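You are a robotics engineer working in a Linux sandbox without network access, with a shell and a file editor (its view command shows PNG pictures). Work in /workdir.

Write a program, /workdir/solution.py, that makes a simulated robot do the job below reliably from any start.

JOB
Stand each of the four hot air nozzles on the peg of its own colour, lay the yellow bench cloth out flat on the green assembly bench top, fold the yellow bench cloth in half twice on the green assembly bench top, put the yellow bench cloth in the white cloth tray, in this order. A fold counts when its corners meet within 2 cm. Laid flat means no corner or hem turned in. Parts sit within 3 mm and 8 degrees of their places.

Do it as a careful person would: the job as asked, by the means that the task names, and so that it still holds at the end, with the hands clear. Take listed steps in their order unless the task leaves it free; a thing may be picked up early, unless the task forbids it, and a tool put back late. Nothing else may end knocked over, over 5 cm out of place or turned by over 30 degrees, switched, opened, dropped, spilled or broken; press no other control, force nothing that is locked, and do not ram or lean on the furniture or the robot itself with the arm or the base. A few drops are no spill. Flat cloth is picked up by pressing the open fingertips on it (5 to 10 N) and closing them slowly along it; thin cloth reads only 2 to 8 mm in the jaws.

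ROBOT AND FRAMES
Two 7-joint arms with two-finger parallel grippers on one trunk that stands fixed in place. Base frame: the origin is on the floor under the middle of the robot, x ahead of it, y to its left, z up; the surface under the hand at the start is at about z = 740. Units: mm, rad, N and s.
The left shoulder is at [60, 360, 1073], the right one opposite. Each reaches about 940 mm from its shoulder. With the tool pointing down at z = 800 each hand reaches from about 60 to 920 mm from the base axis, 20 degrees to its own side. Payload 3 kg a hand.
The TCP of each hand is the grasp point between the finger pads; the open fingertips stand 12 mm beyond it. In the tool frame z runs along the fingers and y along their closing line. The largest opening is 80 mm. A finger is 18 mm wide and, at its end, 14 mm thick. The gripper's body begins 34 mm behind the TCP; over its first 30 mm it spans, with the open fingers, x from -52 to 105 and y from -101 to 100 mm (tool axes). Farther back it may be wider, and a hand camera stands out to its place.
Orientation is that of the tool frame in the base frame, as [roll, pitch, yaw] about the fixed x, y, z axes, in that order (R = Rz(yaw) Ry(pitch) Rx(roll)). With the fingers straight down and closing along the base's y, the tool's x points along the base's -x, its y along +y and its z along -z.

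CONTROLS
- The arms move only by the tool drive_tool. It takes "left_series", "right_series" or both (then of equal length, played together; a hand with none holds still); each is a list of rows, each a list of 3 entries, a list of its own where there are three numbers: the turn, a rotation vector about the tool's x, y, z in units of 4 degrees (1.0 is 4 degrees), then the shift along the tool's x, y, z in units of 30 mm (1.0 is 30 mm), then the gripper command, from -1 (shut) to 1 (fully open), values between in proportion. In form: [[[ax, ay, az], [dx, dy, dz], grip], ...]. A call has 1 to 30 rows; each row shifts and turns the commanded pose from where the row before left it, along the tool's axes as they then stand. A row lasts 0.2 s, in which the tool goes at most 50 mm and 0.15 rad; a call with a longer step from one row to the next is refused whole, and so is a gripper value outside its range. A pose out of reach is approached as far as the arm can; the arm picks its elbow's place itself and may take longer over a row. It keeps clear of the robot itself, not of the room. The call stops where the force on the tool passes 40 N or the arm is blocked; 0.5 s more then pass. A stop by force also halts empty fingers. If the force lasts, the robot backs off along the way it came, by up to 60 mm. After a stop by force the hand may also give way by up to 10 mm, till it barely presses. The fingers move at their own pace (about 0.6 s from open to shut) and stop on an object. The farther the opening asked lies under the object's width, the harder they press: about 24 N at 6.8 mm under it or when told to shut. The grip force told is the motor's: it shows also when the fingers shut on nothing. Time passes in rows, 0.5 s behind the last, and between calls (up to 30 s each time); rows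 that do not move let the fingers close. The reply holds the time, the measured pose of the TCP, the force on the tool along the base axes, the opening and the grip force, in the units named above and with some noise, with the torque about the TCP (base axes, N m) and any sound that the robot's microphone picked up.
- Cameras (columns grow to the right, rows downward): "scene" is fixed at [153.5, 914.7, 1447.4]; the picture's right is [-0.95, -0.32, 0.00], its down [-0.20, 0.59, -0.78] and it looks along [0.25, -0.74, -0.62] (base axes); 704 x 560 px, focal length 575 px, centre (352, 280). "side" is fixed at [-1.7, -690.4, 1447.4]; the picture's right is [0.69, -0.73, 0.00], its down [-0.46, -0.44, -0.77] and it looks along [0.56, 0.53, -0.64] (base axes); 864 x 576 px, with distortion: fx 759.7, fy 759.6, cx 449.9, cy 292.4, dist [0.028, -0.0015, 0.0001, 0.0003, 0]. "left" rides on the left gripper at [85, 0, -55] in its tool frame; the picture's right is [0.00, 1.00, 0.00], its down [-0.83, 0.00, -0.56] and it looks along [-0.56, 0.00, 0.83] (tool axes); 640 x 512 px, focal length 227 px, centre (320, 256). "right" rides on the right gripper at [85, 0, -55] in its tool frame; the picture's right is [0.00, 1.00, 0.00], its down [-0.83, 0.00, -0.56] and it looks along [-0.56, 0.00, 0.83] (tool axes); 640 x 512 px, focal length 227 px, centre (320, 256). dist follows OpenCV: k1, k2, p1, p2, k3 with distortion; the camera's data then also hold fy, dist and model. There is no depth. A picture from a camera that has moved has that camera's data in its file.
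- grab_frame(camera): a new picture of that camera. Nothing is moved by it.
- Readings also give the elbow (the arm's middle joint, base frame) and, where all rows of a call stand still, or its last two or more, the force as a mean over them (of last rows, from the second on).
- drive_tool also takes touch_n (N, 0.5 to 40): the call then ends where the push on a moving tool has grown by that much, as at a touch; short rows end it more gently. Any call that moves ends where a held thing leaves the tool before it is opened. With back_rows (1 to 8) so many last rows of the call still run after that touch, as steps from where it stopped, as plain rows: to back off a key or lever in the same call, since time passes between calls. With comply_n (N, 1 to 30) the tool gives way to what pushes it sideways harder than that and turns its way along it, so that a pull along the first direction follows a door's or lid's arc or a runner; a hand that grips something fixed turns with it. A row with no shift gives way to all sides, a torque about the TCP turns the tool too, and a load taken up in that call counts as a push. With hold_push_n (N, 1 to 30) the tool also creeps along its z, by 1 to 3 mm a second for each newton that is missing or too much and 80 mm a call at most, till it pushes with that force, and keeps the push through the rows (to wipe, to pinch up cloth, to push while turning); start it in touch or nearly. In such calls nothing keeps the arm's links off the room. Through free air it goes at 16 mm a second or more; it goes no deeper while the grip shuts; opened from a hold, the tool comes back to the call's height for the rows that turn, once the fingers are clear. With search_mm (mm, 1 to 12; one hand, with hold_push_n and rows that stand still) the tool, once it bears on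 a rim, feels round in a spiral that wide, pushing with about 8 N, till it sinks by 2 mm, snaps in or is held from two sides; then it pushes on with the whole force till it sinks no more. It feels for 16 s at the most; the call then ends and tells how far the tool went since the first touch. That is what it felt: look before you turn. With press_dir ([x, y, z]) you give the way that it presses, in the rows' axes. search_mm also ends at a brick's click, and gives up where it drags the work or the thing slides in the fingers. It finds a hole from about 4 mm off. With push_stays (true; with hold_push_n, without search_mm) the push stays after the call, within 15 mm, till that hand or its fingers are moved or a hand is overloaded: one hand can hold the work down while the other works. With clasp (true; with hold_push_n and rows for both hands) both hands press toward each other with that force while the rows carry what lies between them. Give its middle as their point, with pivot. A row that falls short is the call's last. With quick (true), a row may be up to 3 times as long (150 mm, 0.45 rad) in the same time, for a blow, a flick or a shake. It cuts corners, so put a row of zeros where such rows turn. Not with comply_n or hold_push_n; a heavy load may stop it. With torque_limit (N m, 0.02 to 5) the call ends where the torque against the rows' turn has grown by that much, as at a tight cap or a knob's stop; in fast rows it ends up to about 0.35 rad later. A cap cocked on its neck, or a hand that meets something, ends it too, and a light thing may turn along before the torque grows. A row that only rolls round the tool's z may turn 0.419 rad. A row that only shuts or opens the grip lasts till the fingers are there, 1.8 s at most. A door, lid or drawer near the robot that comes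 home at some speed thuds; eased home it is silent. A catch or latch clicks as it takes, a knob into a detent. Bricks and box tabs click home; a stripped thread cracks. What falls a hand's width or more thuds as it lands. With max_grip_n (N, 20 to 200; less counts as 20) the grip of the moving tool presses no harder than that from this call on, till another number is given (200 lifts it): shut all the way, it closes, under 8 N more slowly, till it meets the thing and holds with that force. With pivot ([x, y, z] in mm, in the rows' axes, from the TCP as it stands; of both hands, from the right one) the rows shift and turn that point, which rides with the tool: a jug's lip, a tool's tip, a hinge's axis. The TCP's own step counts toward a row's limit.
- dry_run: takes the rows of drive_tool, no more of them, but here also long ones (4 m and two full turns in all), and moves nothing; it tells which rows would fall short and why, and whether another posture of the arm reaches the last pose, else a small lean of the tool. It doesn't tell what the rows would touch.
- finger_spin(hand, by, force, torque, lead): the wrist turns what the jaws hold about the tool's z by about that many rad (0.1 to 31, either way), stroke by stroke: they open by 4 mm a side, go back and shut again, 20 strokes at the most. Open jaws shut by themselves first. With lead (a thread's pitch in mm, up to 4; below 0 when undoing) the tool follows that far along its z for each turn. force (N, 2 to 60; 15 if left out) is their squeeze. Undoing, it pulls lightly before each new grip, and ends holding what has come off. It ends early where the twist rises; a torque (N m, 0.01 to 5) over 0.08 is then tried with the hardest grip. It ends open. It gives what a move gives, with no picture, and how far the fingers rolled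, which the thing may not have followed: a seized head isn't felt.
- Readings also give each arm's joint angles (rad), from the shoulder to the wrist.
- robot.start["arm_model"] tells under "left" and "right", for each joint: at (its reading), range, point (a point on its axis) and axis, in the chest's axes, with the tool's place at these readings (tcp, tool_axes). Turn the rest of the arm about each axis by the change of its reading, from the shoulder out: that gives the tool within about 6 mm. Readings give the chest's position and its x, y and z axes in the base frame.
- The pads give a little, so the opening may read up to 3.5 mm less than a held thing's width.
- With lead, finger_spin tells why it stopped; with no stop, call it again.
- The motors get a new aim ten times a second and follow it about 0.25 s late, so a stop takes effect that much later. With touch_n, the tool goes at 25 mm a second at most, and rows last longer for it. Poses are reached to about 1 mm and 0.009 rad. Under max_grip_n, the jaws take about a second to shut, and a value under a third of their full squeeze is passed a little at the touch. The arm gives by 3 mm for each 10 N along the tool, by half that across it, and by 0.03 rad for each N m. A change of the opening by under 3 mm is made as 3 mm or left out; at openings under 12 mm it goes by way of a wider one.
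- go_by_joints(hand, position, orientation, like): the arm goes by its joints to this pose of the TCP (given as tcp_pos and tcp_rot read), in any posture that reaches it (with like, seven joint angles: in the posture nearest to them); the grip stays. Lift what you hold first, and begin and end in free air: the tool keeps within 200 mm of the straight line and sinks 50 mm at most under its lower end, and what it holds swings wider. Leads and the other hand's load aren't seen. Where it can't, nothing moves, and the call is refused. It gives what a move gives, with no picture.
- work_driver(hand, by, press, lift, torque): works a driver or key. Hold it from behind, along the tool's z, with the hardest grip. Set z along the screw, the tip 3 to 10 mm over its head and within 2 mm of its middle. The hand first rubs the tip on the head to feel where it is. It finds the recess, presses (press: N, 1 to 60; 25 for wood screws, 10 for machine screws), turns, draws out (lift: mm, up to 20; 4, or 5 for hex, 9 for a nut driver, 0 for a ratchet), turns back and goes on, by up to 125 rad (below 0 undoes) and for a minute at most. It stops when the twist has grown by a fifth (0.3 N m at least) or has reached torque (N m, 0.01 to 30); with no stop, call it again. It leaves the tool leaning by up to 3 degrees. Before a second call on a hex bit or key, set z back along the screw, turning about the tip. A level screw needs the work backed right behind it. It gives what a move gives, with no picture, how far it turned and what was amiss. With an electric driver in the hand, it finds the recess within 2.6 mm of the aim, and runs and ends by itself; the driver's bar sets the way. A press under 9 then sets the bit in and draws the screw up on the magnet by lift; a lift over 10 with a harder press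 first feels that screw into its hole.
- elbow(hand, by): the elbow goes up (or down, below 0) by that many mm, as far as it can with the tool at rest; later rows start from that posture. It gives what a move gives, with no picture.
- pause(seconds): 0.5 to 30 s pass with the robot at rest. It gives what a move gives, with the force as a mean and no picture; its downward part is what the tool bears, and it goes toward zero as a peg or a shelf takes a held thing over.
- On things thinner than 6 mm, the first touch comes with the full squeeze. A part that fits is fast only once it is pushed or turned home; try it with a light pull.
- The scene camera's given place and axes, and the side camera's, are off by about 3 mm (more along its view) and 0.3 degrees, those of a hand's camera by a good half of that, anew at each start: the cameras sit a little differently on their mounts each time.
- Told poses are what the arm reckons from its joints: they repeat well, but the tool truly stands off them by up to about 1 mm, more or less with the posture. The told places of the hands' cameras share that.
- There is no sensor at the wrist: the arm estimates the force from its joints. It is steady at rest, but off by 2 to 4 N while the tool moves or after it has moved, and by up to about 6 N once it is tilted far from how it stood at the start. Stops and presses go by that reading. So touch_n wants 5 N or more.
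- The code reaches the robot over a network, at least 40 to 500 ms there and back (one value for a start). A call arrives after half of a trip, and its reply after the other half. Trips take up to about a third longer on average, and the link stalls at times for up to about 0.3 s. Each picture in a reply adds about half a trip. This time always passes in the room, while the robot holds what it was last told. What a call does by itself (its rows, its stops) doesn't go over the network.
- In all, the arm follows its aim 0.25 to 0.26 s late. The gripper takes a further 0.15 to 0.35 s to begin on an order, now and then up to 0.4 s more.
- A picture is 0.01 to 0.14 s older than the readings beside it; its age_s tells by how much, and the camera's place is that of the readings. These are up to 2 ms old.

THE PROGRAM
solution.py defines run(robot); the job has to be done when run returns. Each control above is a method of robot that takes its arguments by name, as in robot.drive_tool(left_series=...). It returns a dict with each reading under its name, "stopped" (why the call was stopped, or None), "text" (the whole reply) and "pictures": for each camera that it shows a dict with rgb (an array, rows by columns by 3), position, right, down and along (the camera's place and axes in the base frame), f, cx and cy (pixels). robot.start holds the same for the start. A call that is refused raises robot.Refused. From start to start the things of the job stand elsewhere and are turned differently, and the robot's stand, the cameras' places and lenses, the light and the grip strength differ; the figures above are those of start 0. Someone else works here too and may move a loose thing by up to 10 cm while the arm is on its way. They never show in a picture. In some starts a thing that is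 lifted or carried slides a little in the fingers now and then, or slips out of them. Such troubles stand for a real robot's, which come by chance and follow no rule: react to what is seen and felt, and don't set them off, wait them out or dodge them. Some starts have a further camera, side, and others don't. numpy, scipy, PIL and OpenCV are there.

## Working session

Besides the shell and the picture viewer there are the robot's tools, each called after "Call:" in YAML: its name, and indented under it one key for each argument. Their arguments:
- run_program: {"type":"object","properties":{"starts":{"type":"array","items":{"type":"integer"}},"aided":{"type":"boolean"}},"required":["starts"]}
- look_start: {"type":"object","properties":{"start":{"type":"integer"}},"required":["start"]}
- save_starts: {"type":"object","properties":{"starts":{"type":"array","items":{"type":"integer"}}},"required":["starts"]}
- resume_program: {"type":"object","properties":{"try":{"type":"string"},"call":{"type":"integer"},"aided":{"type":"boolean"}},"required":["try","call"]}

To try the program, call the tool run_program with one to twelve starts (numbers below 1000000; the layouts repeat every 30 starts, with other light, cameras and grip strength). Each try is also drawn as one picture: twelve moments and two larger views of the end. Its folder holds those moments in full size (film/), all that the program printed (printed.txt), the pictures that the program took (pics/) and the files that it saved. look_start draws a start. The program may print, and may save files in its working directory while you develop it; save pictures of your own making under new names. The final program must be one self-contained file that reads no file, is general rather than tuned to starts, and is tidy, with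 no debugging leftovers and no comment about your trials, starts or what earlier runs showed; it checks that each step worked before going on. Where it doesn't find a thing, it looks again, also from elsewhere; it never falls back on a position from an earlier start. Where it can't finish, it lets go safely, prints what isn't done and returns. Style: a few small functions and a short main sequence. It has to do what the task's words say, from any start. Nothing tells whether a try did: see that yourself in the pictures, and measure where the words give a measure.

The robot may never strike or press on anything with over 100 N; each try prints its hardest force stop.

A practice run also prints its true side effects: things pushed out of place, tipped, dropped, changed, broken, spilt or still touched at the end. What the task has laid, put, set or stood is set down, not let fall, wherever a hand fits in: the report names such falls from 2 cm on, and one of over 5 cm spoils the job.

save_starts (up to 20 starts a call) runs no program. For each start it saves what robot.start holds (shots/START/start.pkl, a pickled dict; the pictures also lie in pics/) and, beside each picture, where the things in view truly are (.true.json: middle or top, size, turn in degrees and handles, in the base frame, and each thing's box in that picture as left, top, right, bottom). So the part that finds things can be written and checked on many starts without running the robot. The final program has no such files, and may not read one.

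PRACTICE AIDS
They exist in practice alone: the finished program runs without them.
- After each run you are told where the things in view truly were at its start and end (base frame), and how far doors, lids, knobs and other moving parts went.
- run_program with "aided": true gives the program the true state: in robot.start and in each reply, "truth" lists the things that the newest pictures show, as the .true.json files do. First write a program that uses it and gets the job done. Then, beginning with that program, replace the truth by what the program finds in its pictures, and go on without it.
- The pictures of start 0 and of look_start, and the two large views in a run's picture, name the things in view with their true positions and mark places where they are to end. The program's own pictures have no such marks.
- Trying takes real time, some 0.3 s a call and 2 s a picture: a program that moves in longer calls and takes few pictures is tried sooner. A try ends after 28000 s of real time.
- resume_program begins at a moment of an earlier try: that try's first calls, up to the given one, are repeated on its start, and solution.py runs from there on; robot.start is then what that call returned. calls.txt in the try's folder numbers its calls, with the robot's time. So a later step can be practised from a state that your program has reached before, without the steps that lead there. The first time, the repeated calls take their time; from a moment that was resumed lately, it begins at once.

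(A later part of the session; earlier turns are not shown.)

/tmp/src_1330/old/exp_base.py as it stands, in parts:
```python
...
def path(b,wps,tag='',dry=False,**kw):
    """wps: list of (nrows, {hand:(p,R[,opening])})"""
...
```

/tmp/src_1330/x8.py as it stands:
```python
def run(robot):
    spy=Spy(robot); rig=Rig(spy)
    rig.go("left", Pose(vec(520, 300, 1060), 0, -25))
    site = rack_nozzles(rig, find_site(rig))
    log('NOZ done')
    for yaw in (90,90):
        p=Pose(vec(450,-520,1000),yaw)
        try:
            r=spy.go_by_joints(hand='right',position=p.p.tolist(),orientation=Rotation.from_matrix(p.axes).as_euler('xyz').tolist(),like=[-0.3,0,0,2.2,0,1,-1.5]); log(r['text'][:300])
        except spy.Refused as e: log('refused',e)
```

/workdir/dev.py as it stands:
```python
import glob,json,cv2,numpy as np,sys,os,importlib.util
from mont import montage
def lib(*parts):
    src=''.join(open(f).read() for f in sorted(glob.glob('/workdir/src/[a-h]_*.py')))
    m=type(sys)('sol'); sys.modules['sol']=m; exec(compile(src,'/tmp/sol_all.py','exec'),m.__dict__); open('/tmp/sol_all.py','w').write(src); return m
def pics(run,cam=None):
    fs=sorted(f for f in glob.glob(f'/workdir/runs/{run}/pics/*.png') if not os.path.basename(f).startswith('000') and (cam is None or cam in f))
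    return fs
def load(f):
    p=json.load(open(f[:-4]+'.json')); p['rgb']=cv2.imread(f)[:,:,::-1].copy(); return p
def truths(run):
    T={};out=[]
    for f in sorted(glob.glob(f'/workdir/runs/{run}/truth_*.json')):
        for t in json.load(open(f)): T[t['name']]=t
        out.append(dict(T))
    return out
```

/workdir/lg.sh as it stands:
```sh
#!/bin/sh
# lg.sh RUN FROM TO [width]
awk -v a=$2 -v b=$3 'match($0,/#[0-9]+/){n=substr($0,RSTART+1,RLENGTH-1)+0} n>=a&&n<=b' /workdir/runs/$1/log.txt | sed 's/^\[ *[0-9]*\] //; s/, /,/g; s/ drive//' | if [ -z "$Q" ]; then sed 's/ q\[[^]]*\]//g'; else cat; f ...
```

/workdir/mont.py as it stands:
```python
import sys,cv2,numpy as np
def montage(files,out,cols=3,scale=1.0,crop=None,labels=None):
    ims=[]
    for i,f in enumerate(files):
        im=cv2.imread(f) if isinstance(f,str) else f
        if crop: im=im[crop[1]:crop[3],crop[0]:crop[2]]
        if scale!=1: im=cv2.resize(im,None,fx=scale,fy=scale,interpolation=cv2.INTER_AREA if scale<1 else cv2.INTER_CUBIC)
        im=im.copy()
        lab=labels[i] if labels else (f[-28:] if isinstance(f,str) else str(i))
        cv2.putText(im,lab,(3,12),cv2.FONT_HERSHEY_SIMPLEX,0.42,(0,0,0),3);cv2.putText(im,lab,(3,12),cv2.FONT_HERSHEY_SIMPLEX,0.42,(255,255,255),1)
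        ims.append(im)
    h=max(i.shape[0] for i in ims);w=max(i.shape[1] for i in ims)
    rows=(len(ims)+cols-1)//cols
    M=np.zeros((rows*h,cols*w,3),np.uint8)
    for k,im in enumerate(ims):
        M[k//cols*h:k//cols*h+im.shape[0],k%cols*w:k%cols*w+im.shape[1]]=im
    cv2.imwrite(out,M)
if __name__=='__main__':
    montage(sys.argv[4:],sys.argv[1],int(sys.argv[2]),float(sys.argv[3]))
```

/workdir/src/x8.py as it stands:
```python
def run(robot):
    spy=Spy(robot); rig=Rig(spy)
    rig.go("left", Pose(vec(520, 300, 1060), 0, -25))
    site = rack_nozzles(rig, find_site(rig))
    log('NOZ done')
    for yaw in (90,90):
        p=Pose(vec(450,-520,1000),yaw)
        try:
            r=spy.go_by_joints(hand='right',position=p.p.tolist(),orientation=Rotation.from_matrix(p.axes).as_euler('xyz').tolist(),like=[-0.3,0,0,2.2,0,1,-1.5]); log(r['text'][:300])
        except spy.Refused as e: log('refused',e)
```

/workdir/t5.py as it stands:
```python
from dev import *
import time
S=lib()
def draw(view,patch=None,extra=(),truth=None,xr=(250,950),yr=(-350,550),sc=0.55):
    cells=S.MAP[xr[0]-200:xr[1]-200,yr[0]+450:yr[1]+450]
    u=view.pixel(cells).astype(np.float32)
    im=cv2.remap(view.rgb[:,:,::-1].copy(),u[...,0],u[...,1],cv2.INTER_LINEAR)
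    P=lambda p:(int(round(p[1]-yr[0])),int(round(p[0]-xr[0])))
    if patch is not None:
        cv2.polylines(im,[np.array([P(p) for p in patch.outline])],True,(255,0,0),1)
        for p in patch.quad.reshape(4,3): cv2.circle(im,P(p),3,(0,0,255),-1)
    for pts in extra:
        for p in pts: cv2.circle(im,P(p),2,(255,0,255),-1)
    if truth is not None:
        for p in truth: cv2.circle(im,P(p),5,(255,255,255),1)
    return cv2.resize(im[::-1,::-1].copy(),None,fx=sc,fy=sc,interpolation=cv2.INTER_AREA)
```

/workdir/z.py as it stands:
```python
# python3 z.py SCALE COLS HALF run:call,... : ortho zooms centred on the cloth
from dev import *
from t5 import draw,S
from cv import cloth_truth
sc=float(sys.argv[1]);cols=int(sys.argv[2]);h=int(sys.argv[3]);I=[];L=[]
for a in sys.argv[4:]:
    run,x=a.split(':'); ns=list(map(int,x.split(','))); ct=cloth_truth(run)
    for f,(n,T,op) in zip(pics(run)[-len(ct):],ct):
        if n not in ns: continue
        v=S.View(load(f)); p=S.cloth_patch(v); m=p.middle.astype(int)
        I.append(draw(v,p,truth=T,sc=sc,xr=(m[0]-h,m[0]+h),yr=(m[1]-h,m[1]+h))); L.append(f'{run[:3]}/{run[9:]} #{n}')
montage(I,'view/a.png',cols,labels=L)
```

Call:
run_program:
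  starts: [3,7,16,19]
  aided: true

```text
start 3: the program ran to its end; ended at 545 s after 225 calls; force stops 0; side effects: none; picture: runs/088_start3/film.png
truly, at the start (base frame, mm): fine nozzle middle [532.0, -395.0, 769.0], turned 90.0 degrees; small nozzle middle [430.0, -433.0, 751.0], turned 159.0 degrees; medium nozzle middle [526.0, -256.0, 769.0], turned -178.0 degrees; wide nozzle middle [398.0, -306.0, 752.0], turned 128.0 degrees; yellow bench cloth middle [518.0, 77.0, 763.0], its own corners [[576.0, 89.0, 741.0], [587.0, 11.0, 757.0], [440.0, 18.0, 742.0], [519.0, 198.0, 741.0]], 16% lying open; green assembly bench top top [700.0, 60.0, 740.0], turned -90.0 degrees; white cloth tray top [596.0, 397.0, 744.0], turned 88.0 degrees; nozzle rack middle [585.0, -300.0, 760.0], turned -90.0 degrees; nozzle panel middle [535.0, -300.0, 744.0], turned -90.0 degrees; cloth tray middle [596.0, 397.0, 755.0], turned -92.0 degrees
truly, at the end (base frame, mm): fine nozzle middle [532.0, -395.0, 769.0], turned 90.0 degrees; small nozzle middle [430.0, -433.0, 751.0], turned 159.0 degrees; medium nozzle middle [526.0, -256.0, 769.0], turned -178.0 degrees; wide nozzle middle [398.0, -306.0, 752.0], turned 128.0 degrees; yellow bench cloth middle [576.0, 44.0, 744.0], its own corners [[746.0, -125.0, 741.0], [792.0, 166.0, 744.0], [428.0, 190.0, 758.0], [410.0, -54.0, 750.0]], 83% lying open; green assembly bench top top [700.0, 60.0, 740.0], turned -90.0 degrees; white cloth tray top [596.0, 397.0, 744.0], turned 88.0 degrees; nozzle panel middle [535.0, -300.0, 744.0], turned -90.0 degrees; nozzle rack middle [585.0, -300.0, 760.0], turned -90.0 degrees; cloth tray middle [596.0, 397.0, 755.0], turned -92.0 degrees
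Not done: folding the cloth and putting it in the tray (cap).

start 7: the program ran to its end; ended at 545 s after 200 calls; force stops 1, the hardest at 40 N; side effects: none; picture: runs/088_start7/film.png
truly, at the start (base frame, mm): fine nozzle middle [457.0, -255.0, 769.0], turned -128.0 degrees; small nozzle middle [526.0, -254.0, 769.0], turned -95.0 degrees; medium nozzle middle [504.0, -446.0, 751.0], turned 4.0 degrees; wide nozzle middle [442.0, -345.0, 769.0], turned -140.0 degrees; yellow bench cloth middle [563.0, 67.0, 762.0], its own corners [[652.0, 115.0, 741.0], [665.0, 33.0, 750.0], [519.0, -14.0, 741.0], [513.0, 191.0, 742.0]], 21% lying open; green assembly bench top top [700.0, 60.0, 740.0], turned -90.0 degrees; white cloth tray top [599.0, 389.0, 744.0], turned 78.0 degrees; nozzle rack middle [585.0, -300.0, 760.0], turned -90.0 degrees; nozzle panel middle [535.0, -300.0, 744.0], turned -90.0 degrees; cloth tray middle [599.0, 389.0, 755.0], turned -102.0 degrees
truly, at the end (base frame, mm): fine nozzle middle [457.0, -255.0, 769.0], turned -128.0 degrees; small nozzle middle [526.0, -254.0, 769.0], turned -95.0 degrees; medium nozzle middle [504.0, -446.0, 751.0], turned 4.0 degrees; wide nozzle middle [442.0, -345.0, 769.0], turned -140.0 degrees; yellow bench cloth middle [550.0, 37.0, 746.0], its own corners [[443.0, -93.0, 742.0], [426.0, 169.0, 747.0], [779.0, 130.0, 747.0], [649.0, 35.0, 743.0]], 63% lying open; green assembly bench top top [700.0, 60.0, 740.0], turned -90.0 degrees; white cloth tray top [599.0, 389.0, 744.0], turned 78.0 degrees; nozzle panel middle [535.0, -300.0, 744.0], turned -90.0 degrees; nozzle rack middle [585.0, -300.0, 760.0], turned -90.0 degrees; cloth tray middle [599.0, 389.0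, 755.0], turned -102.0 degrees
Not done: folding the cloth and putting it in the tray (cap).

start 16: the program ran to its end; ended at 506 s after 202 calls; force stops 0; side effects: none; picture: runs/088_start16/film.png
truly, at the start (base frame, mm): fine nozzle middle [527.0, -242.0, 769.0], turned 98.0 degrees; small nozzle middle [530.0, -377.0, 769.0], turned 6.0 degrees; medium nozzle middle [456.0, -273.0, 769.0], turned -49.0 degrees; wide nozzle middle [398.0, -364.0, 752.0], turned 36.0 degrees; yellow bench cloth middle [544.0, 4.0, 762.0], its own corners [[601.0, 38.0, 741.0], [632.0, -42.0, 755.0], [493.0, -63.0, 741.0], [553.0, 114.0, 741.0]], 17% lying open; green assembly bench top top [700.0, 60.0, 740.0], turned -90.0 degrees; white cloth tray top [592.0, 370.0, 744.0], turned 76.0 degrees; nozzle panel middle [535.0, -300.0, 744.0], turned -90.0 degrees; nozzle rack middle [585.0, -300.0, 760.0], turned -90.0 degrees; cloth tray middle [592.0, 370.0, 755.0], turned -104.0 degrees
truly, at the end (base frame, mm): fine nozzle middle [527.0, -242.0, 769.0], turned 98.0 degrees; small nozzle middle [530.0, -377.0, 769.0], turned 6.0 degrees; medium nozzle middle [456.0, -273.0, 769.0], turned -49.0 degrees; wide nozzle middle [398.0, -364.0, 752.0], turned 36.0 degrees; yellow bench cloth middle [547.0, 7.0, 745.0], its own corners [[462.0, -85.0, 746.0], [380.0, 150.0, 748.0], [770.0, 91.0, 746.0], [721.0, -84.0, 752.0]], 67% lying open; green assembly bench top top [700.0, 60.0, 740.0], turned -90.0 degrees; white cloth tray top [592.0, 370.0, 744.0], turned 76.0 degrees; nozzle panel middle [535.0, -300.0, 744.0], turned -90.0 degrees; nozzle rack middle [585.0, -300.0, 760.0], turned -90.0 degrees; cloth tray middle [592.0, 370.0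, 755.0], turned -104.0 degrees
Not done: folding the cloth and putting it in the tray (cap).

start 19: the program ran to its end; ended at 525 s after 203 calls; force stops 1, the hardest at 40 N; side effects: none; picture: runs/088_start19/film.png
truly, at the start (base frame, mm): fine nozzle middle [518.0, -323.0, 769.0], turned 60.0 degrees; small nozzle middle [394.0, -224.0, 751.0], turned -93.0 degrees; medium nozzle middle [455.0, -363.0, 769.0], turned -57.0 degrees; wide nozzle middle [523.0, -273.0, 769.0], turned -18.0 degrees; yellow bench cloth middle [568.0, 55.0, 765.0], its own corners [[633.0, 96.0, 741.0], [657.0, 17.0, 751.0], [522.0, -32.0, 741.0], [555.0, 172.0, 741.0]], 16% lying open; green assembly bench top top [700.0, 60.0, 740.0], turned -90.0 degrees; white cloth tray top [647.0, 415.0, 744.0], turned 96.0 degrees; nozzle panel middle [535.0, -300.0, 744.0], turned -90.0 degrees; nozzle rack middle [585.0, -300.0, 760.0], turned -90.0 degrees; cloth tray middle [647.0, 415.0, 755.0], turned -84.0 degrees
truly, at the end (base frame, mm): fine nozzle middle [518.0, -323.0, 769.0], turned 60.0 degrees; small nozzle middle [394.0, -224.0, 751.0], turned -93.0 degrees; medium nozzle middle [455.0, -363.0, 769.0], turned -57.0 degrees; wide nozzle middle [523.0, -273.0, 769.0], turned -18.0 degrees; yellow bench cloth middle [581.0, 66.0, 756.0], its own corners [[665.0, -58.0, 741.0], [659.0, 16.0, 744.0], [592.0, 48.0, 767.0], [536.0, 66.0, 756.0]], 24% lying open; green assembly bench top top [700.0, 60.0, 740.0], turned -90.0 degrees; white cloth tray top [647.0, 415.0, 744.0], turned 96.0 degrees; nozzle panel middle [535.0, -300.0, 744.0], turned -90.0 degrees; nozzle rack middle [585.0, -300.0, 760.0], turned -90.0 degrees; cloth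 tray middle [647.0, 415.0, 755.0], turned -84.0 degrees
Not done: folding the cloth and putting it in the tray (cap).
```

```bash
cd /workdir && python3 cs.py '088*' | cut -c1-300
```

```text
== 088_start16
 put_cloth_away lane (374.0,19.4,Tray(593.1,367.8,-14.1))
#8 [184,177,30] mid [535,0.7] A22821 0.17 diagonal p44:8 l p36:3 r370 short_hem p36:3 spread:180
#40 [392,300,0.7] mid [602,20] A114369 blunt 0/0/5/3 flaw 5/5/36/36 0.92 s:26 s:26
#49 [422,298,0.1] mid [586,20] A122749 blunt 3/0/2/3 flaw 5/9/5/3 L [413,412] W [289,293] [0] FLAT meet [290,296,416,416,506,511] 0.99 fold_once at[[-209,146,1],[-210,-144,2],[206,-144,1],[207,152,1]] p36:3+36:3 o2.6,2.6
#61 [301,215,29] mid [555,18] A62812 L [295,293] W [206,206] [1]  meet [3,5,296,297,297,298] 0.51 fold_again at[[150,-97,1],[-147,-92,1],[-147,-97,2],[150,-100,3]] p80:4+80:4 o4.0,4.0 rfar
#72 [217,164,-62] mid [630,24] A33227 L [195,209] W [140,158] []  meet [3,7,10,17,23,26] 0.27 diagonal p36:0 SLIP#78[hold<pinch<pinch<take_tip<take_tip<take_diagonal<lay_flat]
#84 [214,163,-61] mid [629,24] A33125 L [198,207] W [138,154] [2]  meet [3,8,11,16,23,26] 0.27 diagonal p36:3 l p44:4 r264 p36:3 l223 p44:4 r239 larm p36:3 l231 SLIP#141[take_diagonal<lay_flat]
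#149 [280,123,-30] mid [739,-124] A27071 0.21 diagonal p36:3 r p36:3 l223 rarm p44:4 r402 short_hem p36:2 spread:180
#196 [374,278,-12] mid [575,14] A81911 0.64 s:26
#200 [398,257,-10] mid [563,20] A86055 0.67 withdraw
   [1548] #202 t=505.8 driv
== 088_start19
 put_cloth_away lane (372.0,51.3,Tray(647.5,414.6,6.4))
#8 [184,175,-58] mid [569,56] A19712 0.16 diagonal p36:2 l p44:3 r412 short_hem p36:2 spread:180
#39 [395,303,-5] mid [594,29] A114501 blunt -6/0/3/1 flaw 6/16/29/45 0.9 s:26 s:26
#47 [425,304,-7] mid [585,26] A115473 blunt -27/1/3/1 flaw 6/46/31/9 0.91 s:26 s:26 s:26 s:26
#60 [426,308,-4] mid [566,27] A126130 blunt -1/6/3/2 flaw 8/9/11/16 L [407,419] W [299,299] [0]  meet [294,296,403,412,499,507] 0.99 smooth
#65 [424,306,-5] mid [595,27] A126530 blunt 1/6/1/4 flaw 2/6/9/5 L [415,416] W [295,295] [0] FLAT meet [292,295,412,412,502,509] 1.0 fold_once at[[-206,141,11],[-208,-151,3],[204,-150,1],[206,145,1]] p36:2+36:0 SLIP#69[hold<pinch<pinch<fold<fold<fold_once]
#75 [420,306,-5] mid [596,28] A121698 blunt 1/7/1/4 flaw 4/4/36/6 L [416,383] W [295,296] []  meet [293,295,378,414,490,497] 0.96 p36:2+36:2 spread:90 F#82
#87 [428,271,2] mid [601,41] A111952 blunt 6/1/7/-6 flaw 46/38/14/12 0.88 s:26 s:26 s:26
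#95 [422,305,3] mid [602,58] A125237 blunt 7/4/6/3 flaw 9/8/12/12 L [415,405] W [291,289] [0] FLAT meet [290,292,402,414,501,501] 0.99 fold_once at[[-209,-140,1],[-203,152,1],[199,151,3],[205,-139,1]] p36:2+36:0 SLIP#99[hold<pinch<pinch<fold<fold<fold_once]
#105 [419,313,3] mid [603,59] A121287 blunt 7/3/5/5 flaw 5/8/49/19 L [413,374] W [292,294] []  meet [293,293,371,413,488,489] 0.95 p36:2+36:2 spread:-180
#116 [397,304,0.9] mid [603,54] A118187 blunt 0/2/5/3 flaw 7/6/32/29 0.93 s:26 s:26
#124 [426,302,0.9] mid [587,54] A126731 blunt 2/3/4/3 flaw 7/6/6/5 L [416,417] W [291,296] [0] FLAT meet [289,293,410,414,504,505] 1.0 fold_once at[[201,-144,10],[204,149,5],[-210,147,1],[-209,-142,3]] p36:2+36:2 o2.4,2.4
#135 [305,216,29] mid [554,42] A64703 L [300,298] W [206,206] [1]  meet [7,10,293,293,296,296] 0.51 fold_again at[[-145,-95,11],[148,-98,7],[151,-98,1],[-145,-97,1]] p80:4+80:3 o4.3,3.5 rfar
#146 [218,172,-60] mid [627,49] A34685 L [190,214] W [151,168] []  meet [11,13,19,30,32,40] 0.27 diagonal p36:3 r larm p44:44 SLIP#160[hover<pinch<pinch<take_tip<take_tip<take_diagonal<lay_flat] larm
#168 [162,151,12] mid [564,89] A19245 0.15 diagonal p36:2 l p44:2 r282 p36:0 SLIP#194[hold<pinch<pinch<take_tip<take_tip<take_diagonal<lay_flat]
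#201 [249,162,-49] mid [587,40] A29984 0.24 withdraw
   [1398] #203 t=525.3 driv
== 088_start3
 put_cloth_away lane (371.0,48.3,Tray(594.5,396.4,-1.7))
#8 [211,152,81] mid [513,77] A20095 0.16 diagonal p44:3 l p36:4 r300 p36:2 l354 short_hem p36:2 spread:180
#52 [426,251,3] mid [585,51] A103933 blunt 2/3/1/3 flaw 62/57/6/12 0.83 p36:2+36:3 spread:-90
#63 [422,269,-2] mid [594,49] A110950 blunt 3/8/-1/1 flaw 34/43/9/4 0.9 s:26 s:26 s:26
#74 [414,300,-0.9] mid [594,29] A121889 blunt 4/8/4/1 flaw 7/11/17/19 L [398,405] W [289,293] []  meet [294,297,401,405,494,506] 0.98 s:18
#79 [416,301,-0.9] mid [594,29] A122506 blunt 3/3/3/1 flaw 7/4/8/18 L [400,411] W [294,292] []  meet [297,297,401,413,503,505] 0.97 smooth
#84 [419,300,-1] mid [622,34] A123286 blunt 4/3/2/1 flaw 5/8/4/13 L [406,413] W [290,293] [0] FLAT meet [295,295,412,415,506,510] 1.0 fold_once at[[-204,-147,1],[-206,148,2],[209,152,5],[208,-143,2]] p36:2+36:2 o2.4,2.4
#94 [304,212,29] mid [548,44] A63151 L [295,301] W [202,205] [1]  meet [5,6,296,296,298,299] 0.51 fold_again at[[-147,-95,1],[151,-101,3],[152,-103,8],[-145,-99,3]] p80:4+80:4 o3.5,4.6 rfar
#105 [222,152,-60] mid [632,61] A31523 L [210,209] W [140,140] [2]  meet [4,7,9,9,12,14] 0.26 at[[-79,-190,9],[-79,-195,2],[-73,-200,1],[-75,-191,10]] stow p48:2
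#119 [234,214,-9] mid [606,399] A40678 0.33 lane (372.0,48.5,Tray(595.0,396.8,-1.7)) diagonal p36:2 l p44:2 r250 p44:3 l391 short_hem p36:3 spread:180
#167 [382,270,-3] mid [569,54] A81835 0.66 s:26
#171 [399,270,-2] mid [566,54] A82968 0.67 p36:2+36:2 spread:-90
#182 [389,262,1] mid [595,51] A87755 0.68 s:26
#189 [376,287,-1] mid [590,38] A97577 0.76 diagonal p36:2 r p36:2 l383 short_hem p36:2 spread:180
#223 [390,296,-7] mid [593,45] A102970 blunt -13/2/5/3 flaw 12/41/39/83 0.83 withdraw
   [1626] #225 t=544.9 driv
== 088_start7
 put_cloth_away lane (372.0,32.3,Tray(598.3,387.7,-11.8))
#8 [218,183,-82] mid [554,76] A26267 0.21 diagonal p36:2 l p44:3 r359 short_hem p36:2 spread:180
#40 [393,302,-4] mid [599,12] A107903 blunt -18/2/3/7 flaw 8/61/37/50 0.85 s:26 s:26
#48 [422,301,-3] mid [576,9] A119288 blunt 3/4/3/7 flaw 7/48/14/12 0.95 s:26 s:26
#56 [426,302,-1] mid [573,5] A121529 blunt 4/1/4/7 flaw 7/35/13/12 L [409,418] W [268,294] []  meet [268,294,408,416,498,500] 0.96 smooth
#61 [422,304,-2] mid [596,6] A124510 blunt 5/3/1/4 flaw 5/14/9/5 L [414,418] W [284,297] []  meet [284,296,414,416,505,508] 0.99 p36:3+36:3 spread:90
#73 [423,274,1] mid [597,30] A112581 blunt 4/0/4/-1 flaw 32/32/9/8 0.9 s:26 s:26 s:26
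#81 [422,304,1] mid [597,44] A124731 blunt 5/2/3/3 flaw 5/4/15/9 L [416,406] W [295,295] [0]  meet [294,296,402,415,501,507] 0.99 smooth
#86 [424,305,5] mid [633,59] A124999 blunt 3/3/4/1 flaw 2/11/3/9 L [417,415] W [289,294] [0] FLAT meet [289,291,411,417,503,507] 1.0 fold_once at[[-209,-143,1],[-207,146,3],[204,152,7],[208,-139,4]] p36:3+36:3 o2.6,2.6
#96 [304,215,30] mid [552,27] A64212 L [299,297] W [207,208] [1]  meet [6,7,293,294,296,297] 0.51 fold_again at[[-146,-96,6],[151,-98,1],[150,-102,7],[-143,-99,11]] p80:4+80:5 o3.8,4.9 rfar
#106 [220,155,-62] mid [635,34] A32627 L [208,211] W [149,146] [2]  meet [4,7,9,12,17,19] 0.26 at[[-88,-189,12],[-83,-187,7],[-75,-194,1],[-87,-187,15]] stow F#111 p48:3
#121 [279,213,-20] mid [629,380] A42596 0.32 lane (372.0,32.1,Tray(598.4,387.7,-11.9)) diagonal p36:4 l p36:0 SLIP#136[hold<pinch<pinch<take_tip<take_tip<take_diagonal<lay_flat]
#144 [183,155,88] mid [555,3] A21759 0.17 diagonal p44:6 l rarm p36:58 SLIP#158[hover<pinch<pinch<take_tip<take_tip<take_diagonal<lay_flat] rarm
#165 [171,142,-36] mid [523,13] A18683 0.14 diagonal p36:3 r p44:3 l391 short_hem p36:3 spread:180
#198 [389,274,-1] mid [569,54] A80758 0.63 withdraw
   [1543] #200 t=545.1 driv
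```

```bash
cd /workdir && python3 z.py 1.3 4 150 088_start16:61,72 088_start19:135,146 088_start3:105,119 088_start7:106,121
```

```text
(no output)
```

View /workdir/view/a.png

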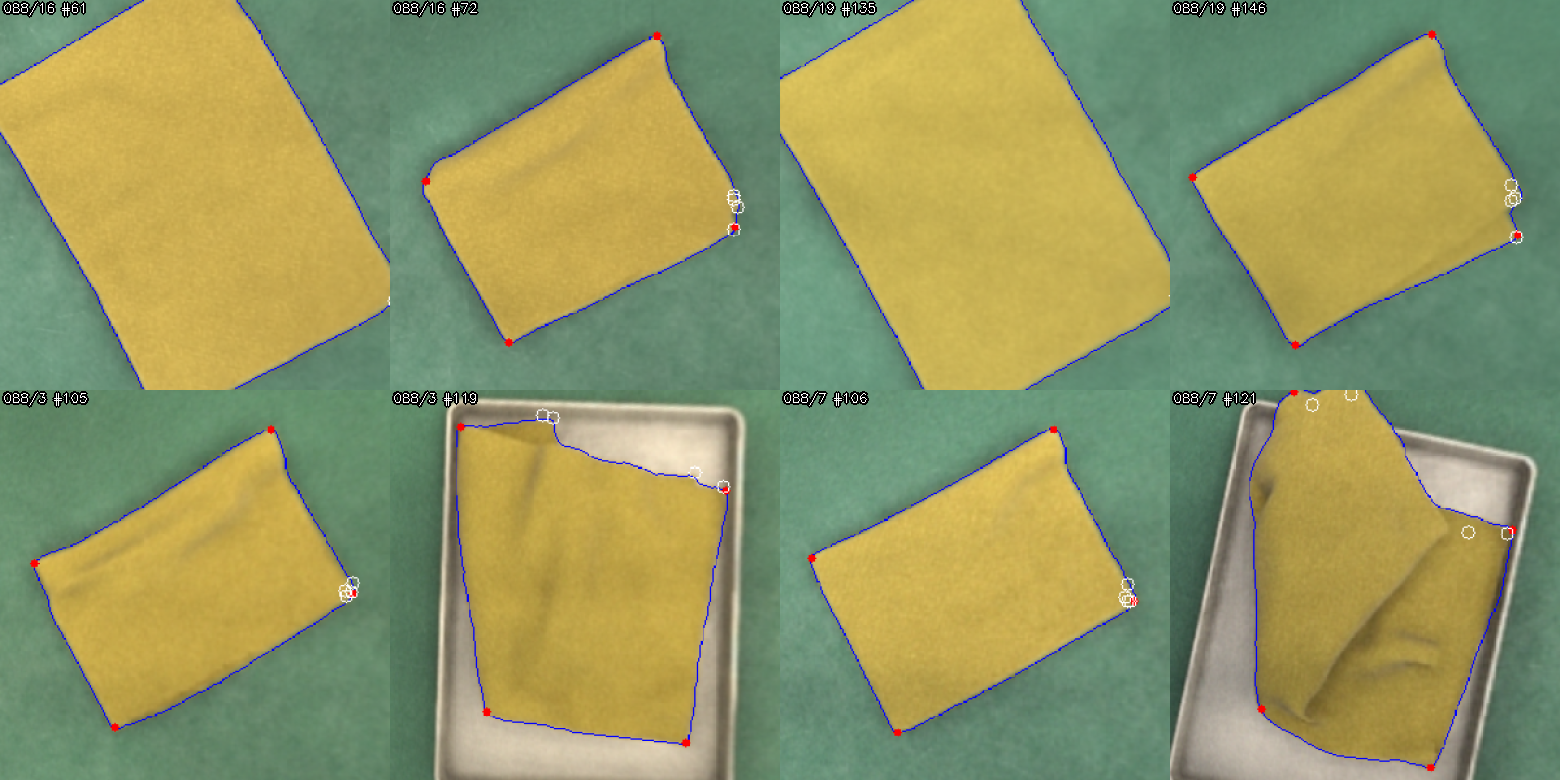

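```bash
cd /workdir && grep -n "edge_grip\|def " src/x8.py src/x9.py src/x1[0-9].py src/x2[0-6].py | cut -c1-210; python3 - <<'E'
import json
print(json.dumps([t for t in json.load(open('runs/088_start3/truth_105.json')) if 'cloth' in t['name'] and 'own_corners' in t]))
E
```

```text
src/x8.py:1:def run(robot):
src/x9.py:2:def announce(*names):
src/x9.py:4:        def wrapf(f,n=n):
src/x9.py:5:            def g(*a,**k):
src/x9.py:9:def meet():
src/x9.py:15:def find_cloth(rig,lane):
src/x9.py:21:def put_down(*a):
src/x9.py:27:def find_lane(rig,site):
src/x9.py:30:def take_tip(rig,*a):
src/x9.py:34:def rack_nozzles(rig,site): return _rn(rig,site) if NOZ else site
src/x9.py:35:def calibrate(rig,rack,_c=calibrate): NOZ and _c(rig,rack)
src/x9.py:37:def run(robot):
src/x9.py:41:def run(robot):
src/x10.py:2:def corners(tag,turn):
src/x10.py:6:def run(robot):
src/x10.py:11:        def snap(tag):
src/x11.py:2:def corners(tag,turn):
src/x11.py:6:def trial(rig,hand,grip,slide,z):
src/x11.py:14:def run(robot):
src/x12.py:2:def corners(tag,turn):
src/x12.py:6:def run(robot):
src/x13.py:2:def corners(tag,turn):
src/x13.py:6:def run(robot):
src/x13.py:12:        grips={hand: edge_grip(patch.edge(side + INSET[hand] * unit(patch.middle - side), heading(turn)), -heading(turn), DEPTH, turn + OUTWARD[hand]) for hand, side in sides.items()}
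src/x14.py:1:def corners(tag,turn,m):
src/x14.py:5:def fold(rig, grips, hang, end, direction,_f=fold):
src/x14.py:8:def stow(rig,lane,grips,_f=stow):
src/x15.py:1:def run(robot):
src/x16.py:1:def zs(tag):
src/x16.py:4:def run(robot):
src/x17.py:1:def frame(l,r):
src/x17.py:4:def run(robot):
src/x18.py:1:def frame(l,r):
src/x18.py:4:def pinch(rig,grips):
src/x18.py:12:def release(rig,hands,shift=np.zeros(3),jaw=40,_r=release):
src/x19.py:1:def pinch(rig, grips):
src/x19.py:6:def show(rig,lane):
src/x19.py:9:def run(robot):
src/x20.py:1:def cs(rig,hand='left'):
src/x20.py:3:def run(robot):
src/x21.py:2:def show(rig,lane):
src/x21.py:5:def snap(rig,tag,turn,m,cam='right'):
src/x21.py:8:def variant():
src/x21.py:13:def run(robot):
src/x22.py:1:def pinch(rig, grips):
src/x23.py:1:def wipe(rig, hand, pin, start, end, jaw=0):
src/x23.py:4:    def down(q): return [q.at_height(850),q.at_height(772),q.at_height(757,step=8),q.but(step=3),q]
src/x23.py:6:    def rep(s): print(why(s),[(rig.reading[h+'_tcp_pos'][2],rig.reading[h+'_force']) for h in (hand,OTHER[hand])])
src/x23.py:10:def wipe_corner(rig,patch,corner):
src/x23.py:14:def spread(rig, lane, direction, span):
src/x23.py:22:def experiment(rig,lane,patch):
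src/x24.py:1:def plough(rig, strokes):
src/x24.py:11:def experiment(rig,lane,patch):
src/x25.py:1:def dab(rig,hand,place,o,rows,back=0):
src/x25.py:5:def experiment(rig,lane,patch):
src/x26.py:1:def experiment(rig,lane,patch):
[{"name": "yellow bench cloth", "centre": [635.0, 61.0, 745.0], "corners": [[523.0, 124.0, 750.0], [626.0, -60.0, 742.0], [745.0, 10.0, 766.0], [649.0, 184.0, 761.0]], "top_z": 766.0, "own_corners": [[623.0, -56.0, 749.0], [626.0, -60.0, 742.0], [633.0, -61.0, 741.0], [627.0, -55.0, 750.0]], "lies_open": 0.26}]
```

```bash
cd /workdir && ./lg.sh 088_start3 105 119 170; ./lg.sh 088_start7 108 116 170; ./lg.sh 088_start19 65 70 200
```

```text
#105 pic left cloth [[623,-56,749],[626,-60,742],[633,-61,741],[627,-55,750]] 0.26
   SEE box [222.6,152.0,-60.2] mid [632.5,61.4] area 31523 blunt 6/4/6/-3 flaw 158/160/208/213 L [210.5,209.6] W [140.6,140.7] [2]  meet [4,7,9,9,12,14] 0.26
   NOTE at[[-79,-190,9],[-79,-195,2],[-73,-200,1],[-75,-191,10]]
STEP stow t=256.3 #105
#106 t=258.7  |l [593.4,398.0,1098.6] F[0.3,-0.4,0.6] o79.7 
#107 pic left cloth [[623,-56,749],[626,-60,742],[633,-61,741],[627,-55,750]] 0.26
#108 t=262.0  |l [596.3,148.7,779.4] F[-0.3,-1.1,1.1] o47.8 
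#109 t=263.4  |l [596.7,147.9,760.1] F[-0.8,-2.2,1.0] o47.8 
#110 t=266.0  |l [609.5,129.0,755.2] F[-2.3,2.9,17.4] o2.4 
#111 t=267.0  |l [607.8,128.9,772.8] F[-0.7,-1.5,-0.7] o2.4 
   NOTE p48:2
#112 t=269.8  |l [667.5,24.5,1009.8] F[0.3,-0.4,-0.9] o2.4 
#113 t=276.3  |l [622.5,394.7,863.0] F[0.4,-1.1,0.3] o2.4 
#114 t=278.3  |l [521.1,398.3,771.5] F[-0.2,-0.9,1.0] o2.4 
#115 t=280.7  |l [521.3,398.2,871.4] F[-0.2,-1.1,-0.7] o26.2 
#116 t=283.2  |l [582.7,48.3,1100.6] F[-0.9,-1.1,-0.8] o79.9 
#117 pic left cloth [[692,314,745],[734,423,748],[736,431,745],[681,292,745]] 0.33
#118 t=285.4  |l [582.6,329.4,1099.5] F[-0.5,-1.5,1.2] o79.9 
#119 pic left cloth [[692,314,745],[734,423,748],[736,431,745],[681,292,745]] 0.33
   SEE box [234.7,214.6,-9.3] mid [606.9,399.3] area 40678 blunt 3/17/4/6 flaw 103/145/205/221 L [196.1,220.0] W [154.6,209.8] []  meet [9,25,117,125,141,149] 0.33
#108 pic left cloth [[622,-87,752],[625,-83,747],[635,-85,741],[622,-85,755]] 0.26
#109 t=303.5  |l [604.2,120.2,780.4] F[-0.1,0.6,-0.5] o48.1 
#110 t=305.1  |l [602.9,121.4,759.0] F[-1.5,0.5,1.4] o48.1 
#111 t=307.6 FORCE-STOP row 8 ( |l [614.1,103.9,755.9] F[-1.1,3.2,2.7] o12.5 
#112 t=309.4  |l [614.5,103.5,759.0] F[1.9,0.9,2.3] o2.9 
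#113 t=310.6  |l [613.4,103.9,782.3] F[-1.0,2.3,-0.1] o2.6 
   NOTE p48:3
#114 t=313.6  |l [669.9,-1.7,1010.6] F[-0.5,1.7,-0.2] o2.6 
#115 t=320.5  |l [611.1,385.8,848.8] F[-0.6,0.3,1.3] o2.6 
#116 t=322.5  |l [527.3,403.1,771.6] F[1.4,1.5,0.7] o2.6 
#65 pic left cloth [[407,190,751],[374,-100,743],[784,-142,741],[817,151,741]] 1.0
   SEE box [424.2,306.7,-5.9] mid [595.2,27.9] area 126530 blunt 1/6/1/4 flaw 2/6/9/5 L [415.6,416.8] W [295.9,295.7] [0] FLAT meet [292,295,412,412,502,509] 1.0
STEP fold_once t=165.6 #65
   NOTE at[[-206,141,11],[-208,-151,3],[204,-150,1],[206,145,1]]
#66 t=169.9  |l [610.0,160.0,779.1] F[-0.5,-1.3,1.1] o35.6 |r [583.2,-103.1,779.2] F[0.3,0.8,-0.6] o35.9 
#67 t=171.3  |l [611.6,160.8,760.7] F[0.6,-0.7,1.0] o35.6 |r [583.4,-103.7,761.1] F[-0.5,-0.3,2.6] o35.9 
#68 t=174.0  |l [611.5,158.1,754.4] F[-0.2,1.2,4.8] o1.9 |r [583.5,-101.9,754.0] F[0.7,1.0,4.0] o0.0 
#69 t=175.0  |l [611.1,158.7,776.6] F[0.4,0.4,-1.3] o1.9 |r [583.2,-102.3,777.0] F[2.0,0.5,-0.1] o0.0 
   NOTE p36:2+36:0
SLIPPED hold:943 < pinch:962 < pinch:1363 < fold:1192 < fold:1380 < fold_once:1200 < put_cloth_away:1246
#70 t=177.7  |r [583.0,-102.7,877.3] F[0.6,0.2,-0.1] o40.0 
```

```bash
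cd /workdir && cat > f2.py <<'E'
# corners after fold 2, in the packet frame (a: towards crease 2, b: towards spine), by stacking order
import sys,json,re,numpy as np
def go(run,n1,n2):
    g=lambda n:np.array([t for t in json.load(open(f'runs/{run}/truth_{n:03d}.json')) if 'own_corners' in t][0]['own_corners'])
    c1,c2=g(n1),g(n2); a=np.array([.866,.5,0]); b=np.array([-.5,.866,0])
    print(run)
    for i in range(4):
        print('  ',i,'far' if (c1[i]-c1.mean(0))@a>0 else 'near',c1[i].astype(int),'->',np.round([(c2[i]-c2.mean(0))@a,(c2[i]-c2.mean(0))@b,c2[i][2]]))
for s in sys.argv[1:]:
    r,x=s.split(':'); go(r,*map(int,x.split(',')))
E
python3 f2.py 088_start16:61,72 088_start19:135,146 088_start3:94,105 088_start7:96,106 063_start20:131,142 063_start22:115,126;  ./lg.sh 088_start16 62 70 230; cat src/x28.py; cat pz.py
```

```text
088_start16
   0 far [733   7 741] -> [  6.  -3. 742.]
   1 near [ 473 -136  741] -> [-14.   9. 741.]
   2 near [ 476 -140  742] -> [ -1.  -2. 743.]
   3 far [735   5 743] -> [  9.  -4. 741.]
088_start19
   0 near [ 476 -113  751] -> [  4.  -0. 756.]
   1 far [731  31 747] -> [ 14.  -6. 741.]
   2 far [734  32 741] -> [-22.  10. 741.]
   3 near [ 477 -114  741] -> [  4.  -4. 744.]
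088_start3
   0 near [ 468 -113  741] -> [ -3.   4. 749.]
   1 far [728  32 743] -> [ -2.  -1. 742.]
   2 far [730  30 748] -> [  3.  -5. 741.]
   3 near [ 472 -116  743] -> [  1.   3. 750.]
088_start7
   0 near [ 474 -131  746] -> [ -4.   0. 752.]
   1 far [731  18 741] -> [  0.   2. 747.]
   2 far [732  14 747] -> [  8.  -4. 741.]
   3 near [ 478 -132  751] -> [ -3.   2. 755.]
063_start20
   0 near [ 471 -141  741] -> [ -4.  -1. 743.]
   1 far [729   6 741] -> [ -0.   2. 742.]
   2 far [731   4 742] -> [  6.  -2. 742.]
   3 near [ 473 -142  742] -> [ -1.   0. 745.]
063_start22
   0 near [ 446 -224  741] -> [ -9.   2. 746.]
   1 far [706 -81 741] -> [ -8.   6. 745.]
   2 far [704 -83 751] -> [  1.   3. 741.]
   3 near [ 453 -229  746] -> [ 17. -12. 748.]
#62 t=151.3  |l [505.8,102.3,779.3] F[0.5,-0.8,0.2] o79.9 |r [603.9,-67.9,779.9] F[-0.9,1.5,-1.0] o79.9 
#63 t=152.7  |l [507.3,101.6,761.0] F[-0.1,-1.3,-1.8] o79.9 |r [603.4,-69.0,760.5] F[-0.9,-0.1,-0.1] o79.9 
#64 t=156.4  |l [510.3,99.5,754.2] F[1.5,-0.5,14.6] o4.3 |r [605.8,-65.1,755.6] F[-3.8,-0.4,20.4] o12.9 
#65 t=158.0  |l [510.2,99.5,754.2] F[3.0,-1.2,12.4] o4.0 |r [605.4,-65.0,755.6] F[0.9,0.0,11.6] o4.0 
#66 t=159.1  |l [508.5,100.4,773.9] F[1.2,-1.5,-1.6] o3.6 |r [602.7,-66.9,772.7] F[-0.8,1.8,-0.9] o3.6 
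   NOTE p80:4+80:4
#67 t=160.7  |l [507.6,101.8,921.8] F[1.4,-2.2,-0.7] o3.6 |r [603.7,-68.5,922.5] F[-1.7,2.0,-1.4] o3.6 
#68 t=165.0  |l [594.3,118.0,763.0] F[1.5,-1.4,0.9] o4.0 |r [692.5,-50.2,764.2] F[-3.0,1.6,2.1] o4.0 
   NOTE o4.0,4.0
#69 t=168.2  |l [684.8,171.5,787.2] F[0.7,-1.9,-1.6] o79.9 |r [778.4,-0.9,788.1] F[-1.5,1.0,-1.1] o79.9 {'right hand out of reach,approached as far as the arm can': 'row 13 (row 13: the arm is stretched; short by 6.0 mm and 0.0 ra
#70 t=172.4  |r [469.8,-519.6,1000.5] F[-0.8,1.6,-0.4] o79.9 
AMONG=(10,20,22)
def film(rig,lane,patch,ahead=0,inset=4,jaw=80,push=20,stops=(52,27,0),first=0):
    grips=middle_grips(patch,inset,ahead,jaw=jaw,push=push); l,r=grips['left'][0].p,grips['right'][0].p; t=bearing(l-r)-90
    s=lambda tag:snap(rig,tag,t,hand_line(rig)[0])
    if first:
        rig.move({h:[g.pose.at_height(850)] for h,g in grips.items()})
        pinch(rig,{'left':middle_grips(patch,10,ahead,jaw=44,push=12)['left']}); rig.go('left',rig.aim['left'].at_height(first,step=12))
        grips={'right':grips['right']}
    hover(rig, {hand: grip.pose for hand, grip in grips.items()})
    rig.move({hand: [grip.pose.at_height(760, step=8)] for hand, grip in grips.items()}, touch_n=12)
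    if first: s('open')
    for stop in stops:
        rig.move({hand: [rig.aim[hand]] * 5 + [rig.aim[hand].but(jaw=stop)]*5 for hand in grips}, hold_push_n=push); s('gather')
    for dz in (20,140):
        z=rig.aim['right'].p[2]+dz
        rig.move({hand: [rig.aim[hand].at_height(max(z,rig.aim[hand].p[2]),step=16)] for hand in HANDS}); s('up')
def experiment(rig,lane,patch):
    v=V[variant()]; print(v); film(rig,lane,patch,**v)
from dev import *
I=[];L=[];n=int(sys.argv[2])
for run in sys.argv[1].split(','):
    for f in pics(run)[-n:]:
        im=cv2.imread(f)[250:440,270:370].astype(np.float32); im=(255*(im/255)**0.6).astype(np.uint8)
        I.append(cv2.resize(im,None,fx=2.3,fy=2.3,interpolation=cv2.INTER_CUBIC)); L.append(run[:3]+' '+os.path.basename(f)[:5])
montage(I,'view/a.png',n,labels=L)
```

```bash
cd /workdir && for r in 083 084 085 086 087; do echo $r; cat runs/${r}_start22/printed.txt | cut -c1-150 | head -9; ls runs/${r}_start22/pics | tail -7 | tr '\n' ' '; done; python3 pz.py 084_start22,085_start22 5
```

```text
083
{'jaw': 42, 'stops': (30, 18, 8, 0)}
gather [[-142,-99,1],[144,-100,1],[142,-99,11],[-138,-105,6]] 28.6 29.0
gather [[-142,-97,1],[143,-99,1],[140,-99,11],[-134,-104,7]] 18.1 18.2
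gather [[-142,-95,1],[142,-96,1],[134,-99,11],[-126,-105,7]] 8.2 8.6
gather [[-144,-94,1],[142,-95,1],[133,-98,11],[-127,-105,7]] 2.9 2.2
up [[-144,-94,1],[142,-95,1],[132,-98,10],[-127,-104,8]] 2.9 2.2
up [[-76,-35,1],[64,-42,1],[6,-97,23],[-7,-100,22]] 2.9 2.2
157_right.png 160_right.json 160_right.png 162_right.json 162_right.png 164_right.json 164_right.png 084
{'jaw': 60, 'stops': (40, 20, 0), 'first': 810}

    try: _pi(rig,grips)
         ~~~^^^^^^^^^^^
  File "solution.py", line 953, in pinch
    hover(rig, {hand: grip.pose for hand, grip in grips.items()})
    ~~~~~^^^^^^^^^^^^^^^^^^^^^^^^^^^^^^^^^^^^^^^^^^^^^^^^^^^^^^^^
  File "solution.py", line 948, in hover
    raise Slipped
149_left.json 149_left.png 085
{'jaw': 60, 'stops': (40, 20, 0), 'first': 815}
open [[-142,-69,1],[145,-70,1],[141,-67,12],[-138,-75,7]] 3.8 59.0
gather [[-143,-69,1],[139,-71,1],[135,-69,12],[-139,-74,7]] 3.8 39.7
gather [[-144,-69,1],[131,-74,1],[129,-71,11],[-141,-74,7]] 3.8 19.0
gather [[-145,-69,1],[125,-77,1],[123,-74,11],[-142,-74,7]] 3.8 0.0
up [[-145,-69,1],[122,-79,1],[120,-75,12],[-142,-74,7]] 3.8 0.0
up [[-103,2,1],[89,9,1],[85,10,9],[-97,-4,5]] 3.8 0.0
163_right.png 165_right.json 165_right.png 167_right.json 167_right.png 169_right.json 169_right.png 086
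{'jaw': 60, 'stops': (40, 20, 0), 'first': 815, 'inset': 26, 'push': 14}
open [[-142,-80,1],[145,-81,1],[140,-78,12],[-138,-86,7]] 4.2 59.0
gather [[-133,-85,1],[140,-82,1],[135,-80,11],[-128,-90,7]] 4.2 40.2
gather [[-124,-87,1],[133,-85,1],[127,-84,11],[-116,-94,7]] 4.2 18.6
gather [[-124,-87,1],[132,-85,1],[127,-84,11],[-109,-95,8]] 4.2 4.8
up [[-120,-90,1],[130,-85,1],[124,-85,11],[-100,-98,7]] 4.2 3.7
up [[-19,-96,23],[10,-98,24],[21,-102,30],[-24,-104,60]] 4.2 3.7
163_right.png 165_right.json 165_right.png 167_right.json 167_right.png 169_right.json 169_right.png 087
{'jaw': 76, 'stops': (50, 25, 0), 'first': 795, 'inset': 18, 'push': 14}
open [[-144,-85,1],[147,-87,1],[143,-86,12],[-140,-91,7]] 3.0 77.0
gather [[-131,-90,1],[135,-92,1],[130,-90,12],[-126,-97,8]] 3.0 48.5
gather [[-119,-98,1],[123,-98,1],[118,-95,12],[-110,-104,7]] 3.0 23.7
gather [[-113,-101,1],[118,-100,1],[113,-98,12],[-102,-107,7]] 3.0 6.7
up [[-113,-101,1],[116,-102,1],[111,-100,11],[-101,-109,7]] 3.0 6.1
up [[-8,-108,40],[2,-105,41],[18,-108,45],[-18,-116,60]] 3.0 6.1
163_right.png 165_right.json 165_right.png 167_right.json 167_right.png 169_right.json 169_right.png 
```

```bash
cd /workdir && python3 - <<'E'
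from dev import *
I=[];L=[]
for run,n in (('082_start22',5),('087_start22',5)):
    for f in pics(run)[-n:]:
        im=cv2.imread(f)[200:440,230:410].astype(np.float32); im=(255*(im/255)**0.6).astype(np.uint8)
        I.append(cv2.resize(im,None,fx=1.8,fy=1.8,interpolation=cv2.INTER_CUBIC)); L.append(run[:3]+' '+os.path.basename(f)[:5])
montage(I,'view/a.png',5,labels=L)
E
cat runs/082_start22/printed.txt | cut -c1-150
```

```text
{'ahead': -2, 'inset': 4}
open [[-145,-97,1],[151,-100,1],[149,-101,11],[-142,-104,6]] 80.0 80.0
gather [[-130,-99,1],[138,-100,1],[137,-101,11],[-127,-105,6]] 51.5 52.3
gather [[-117,-100,1],[123,-101,1],[123,-100,11],[-114,-106,6]] 25.0 25.9
risen [[-117,-100,1],[123,-101,1],[123,-100,11],[-114,-106,6]] 26.7 25.9
shut [[-117,-100,1],[121,-97,1],[118,-97,12],[-102,-110,6]] 2.9 4.0
up [[-112,-100,1],[116,-99,1],[112,-98,12],[-97,-109,6]] 2.9 4.0
up [[-86,-99,1],[89,-100,1],[86,-99,11],[-72,-110,4]] 2.9 4.0
up [[-7,-96,43],[6,-100,45],[18,-100,50],[-13,-107,62]] 2.9 4.0
```

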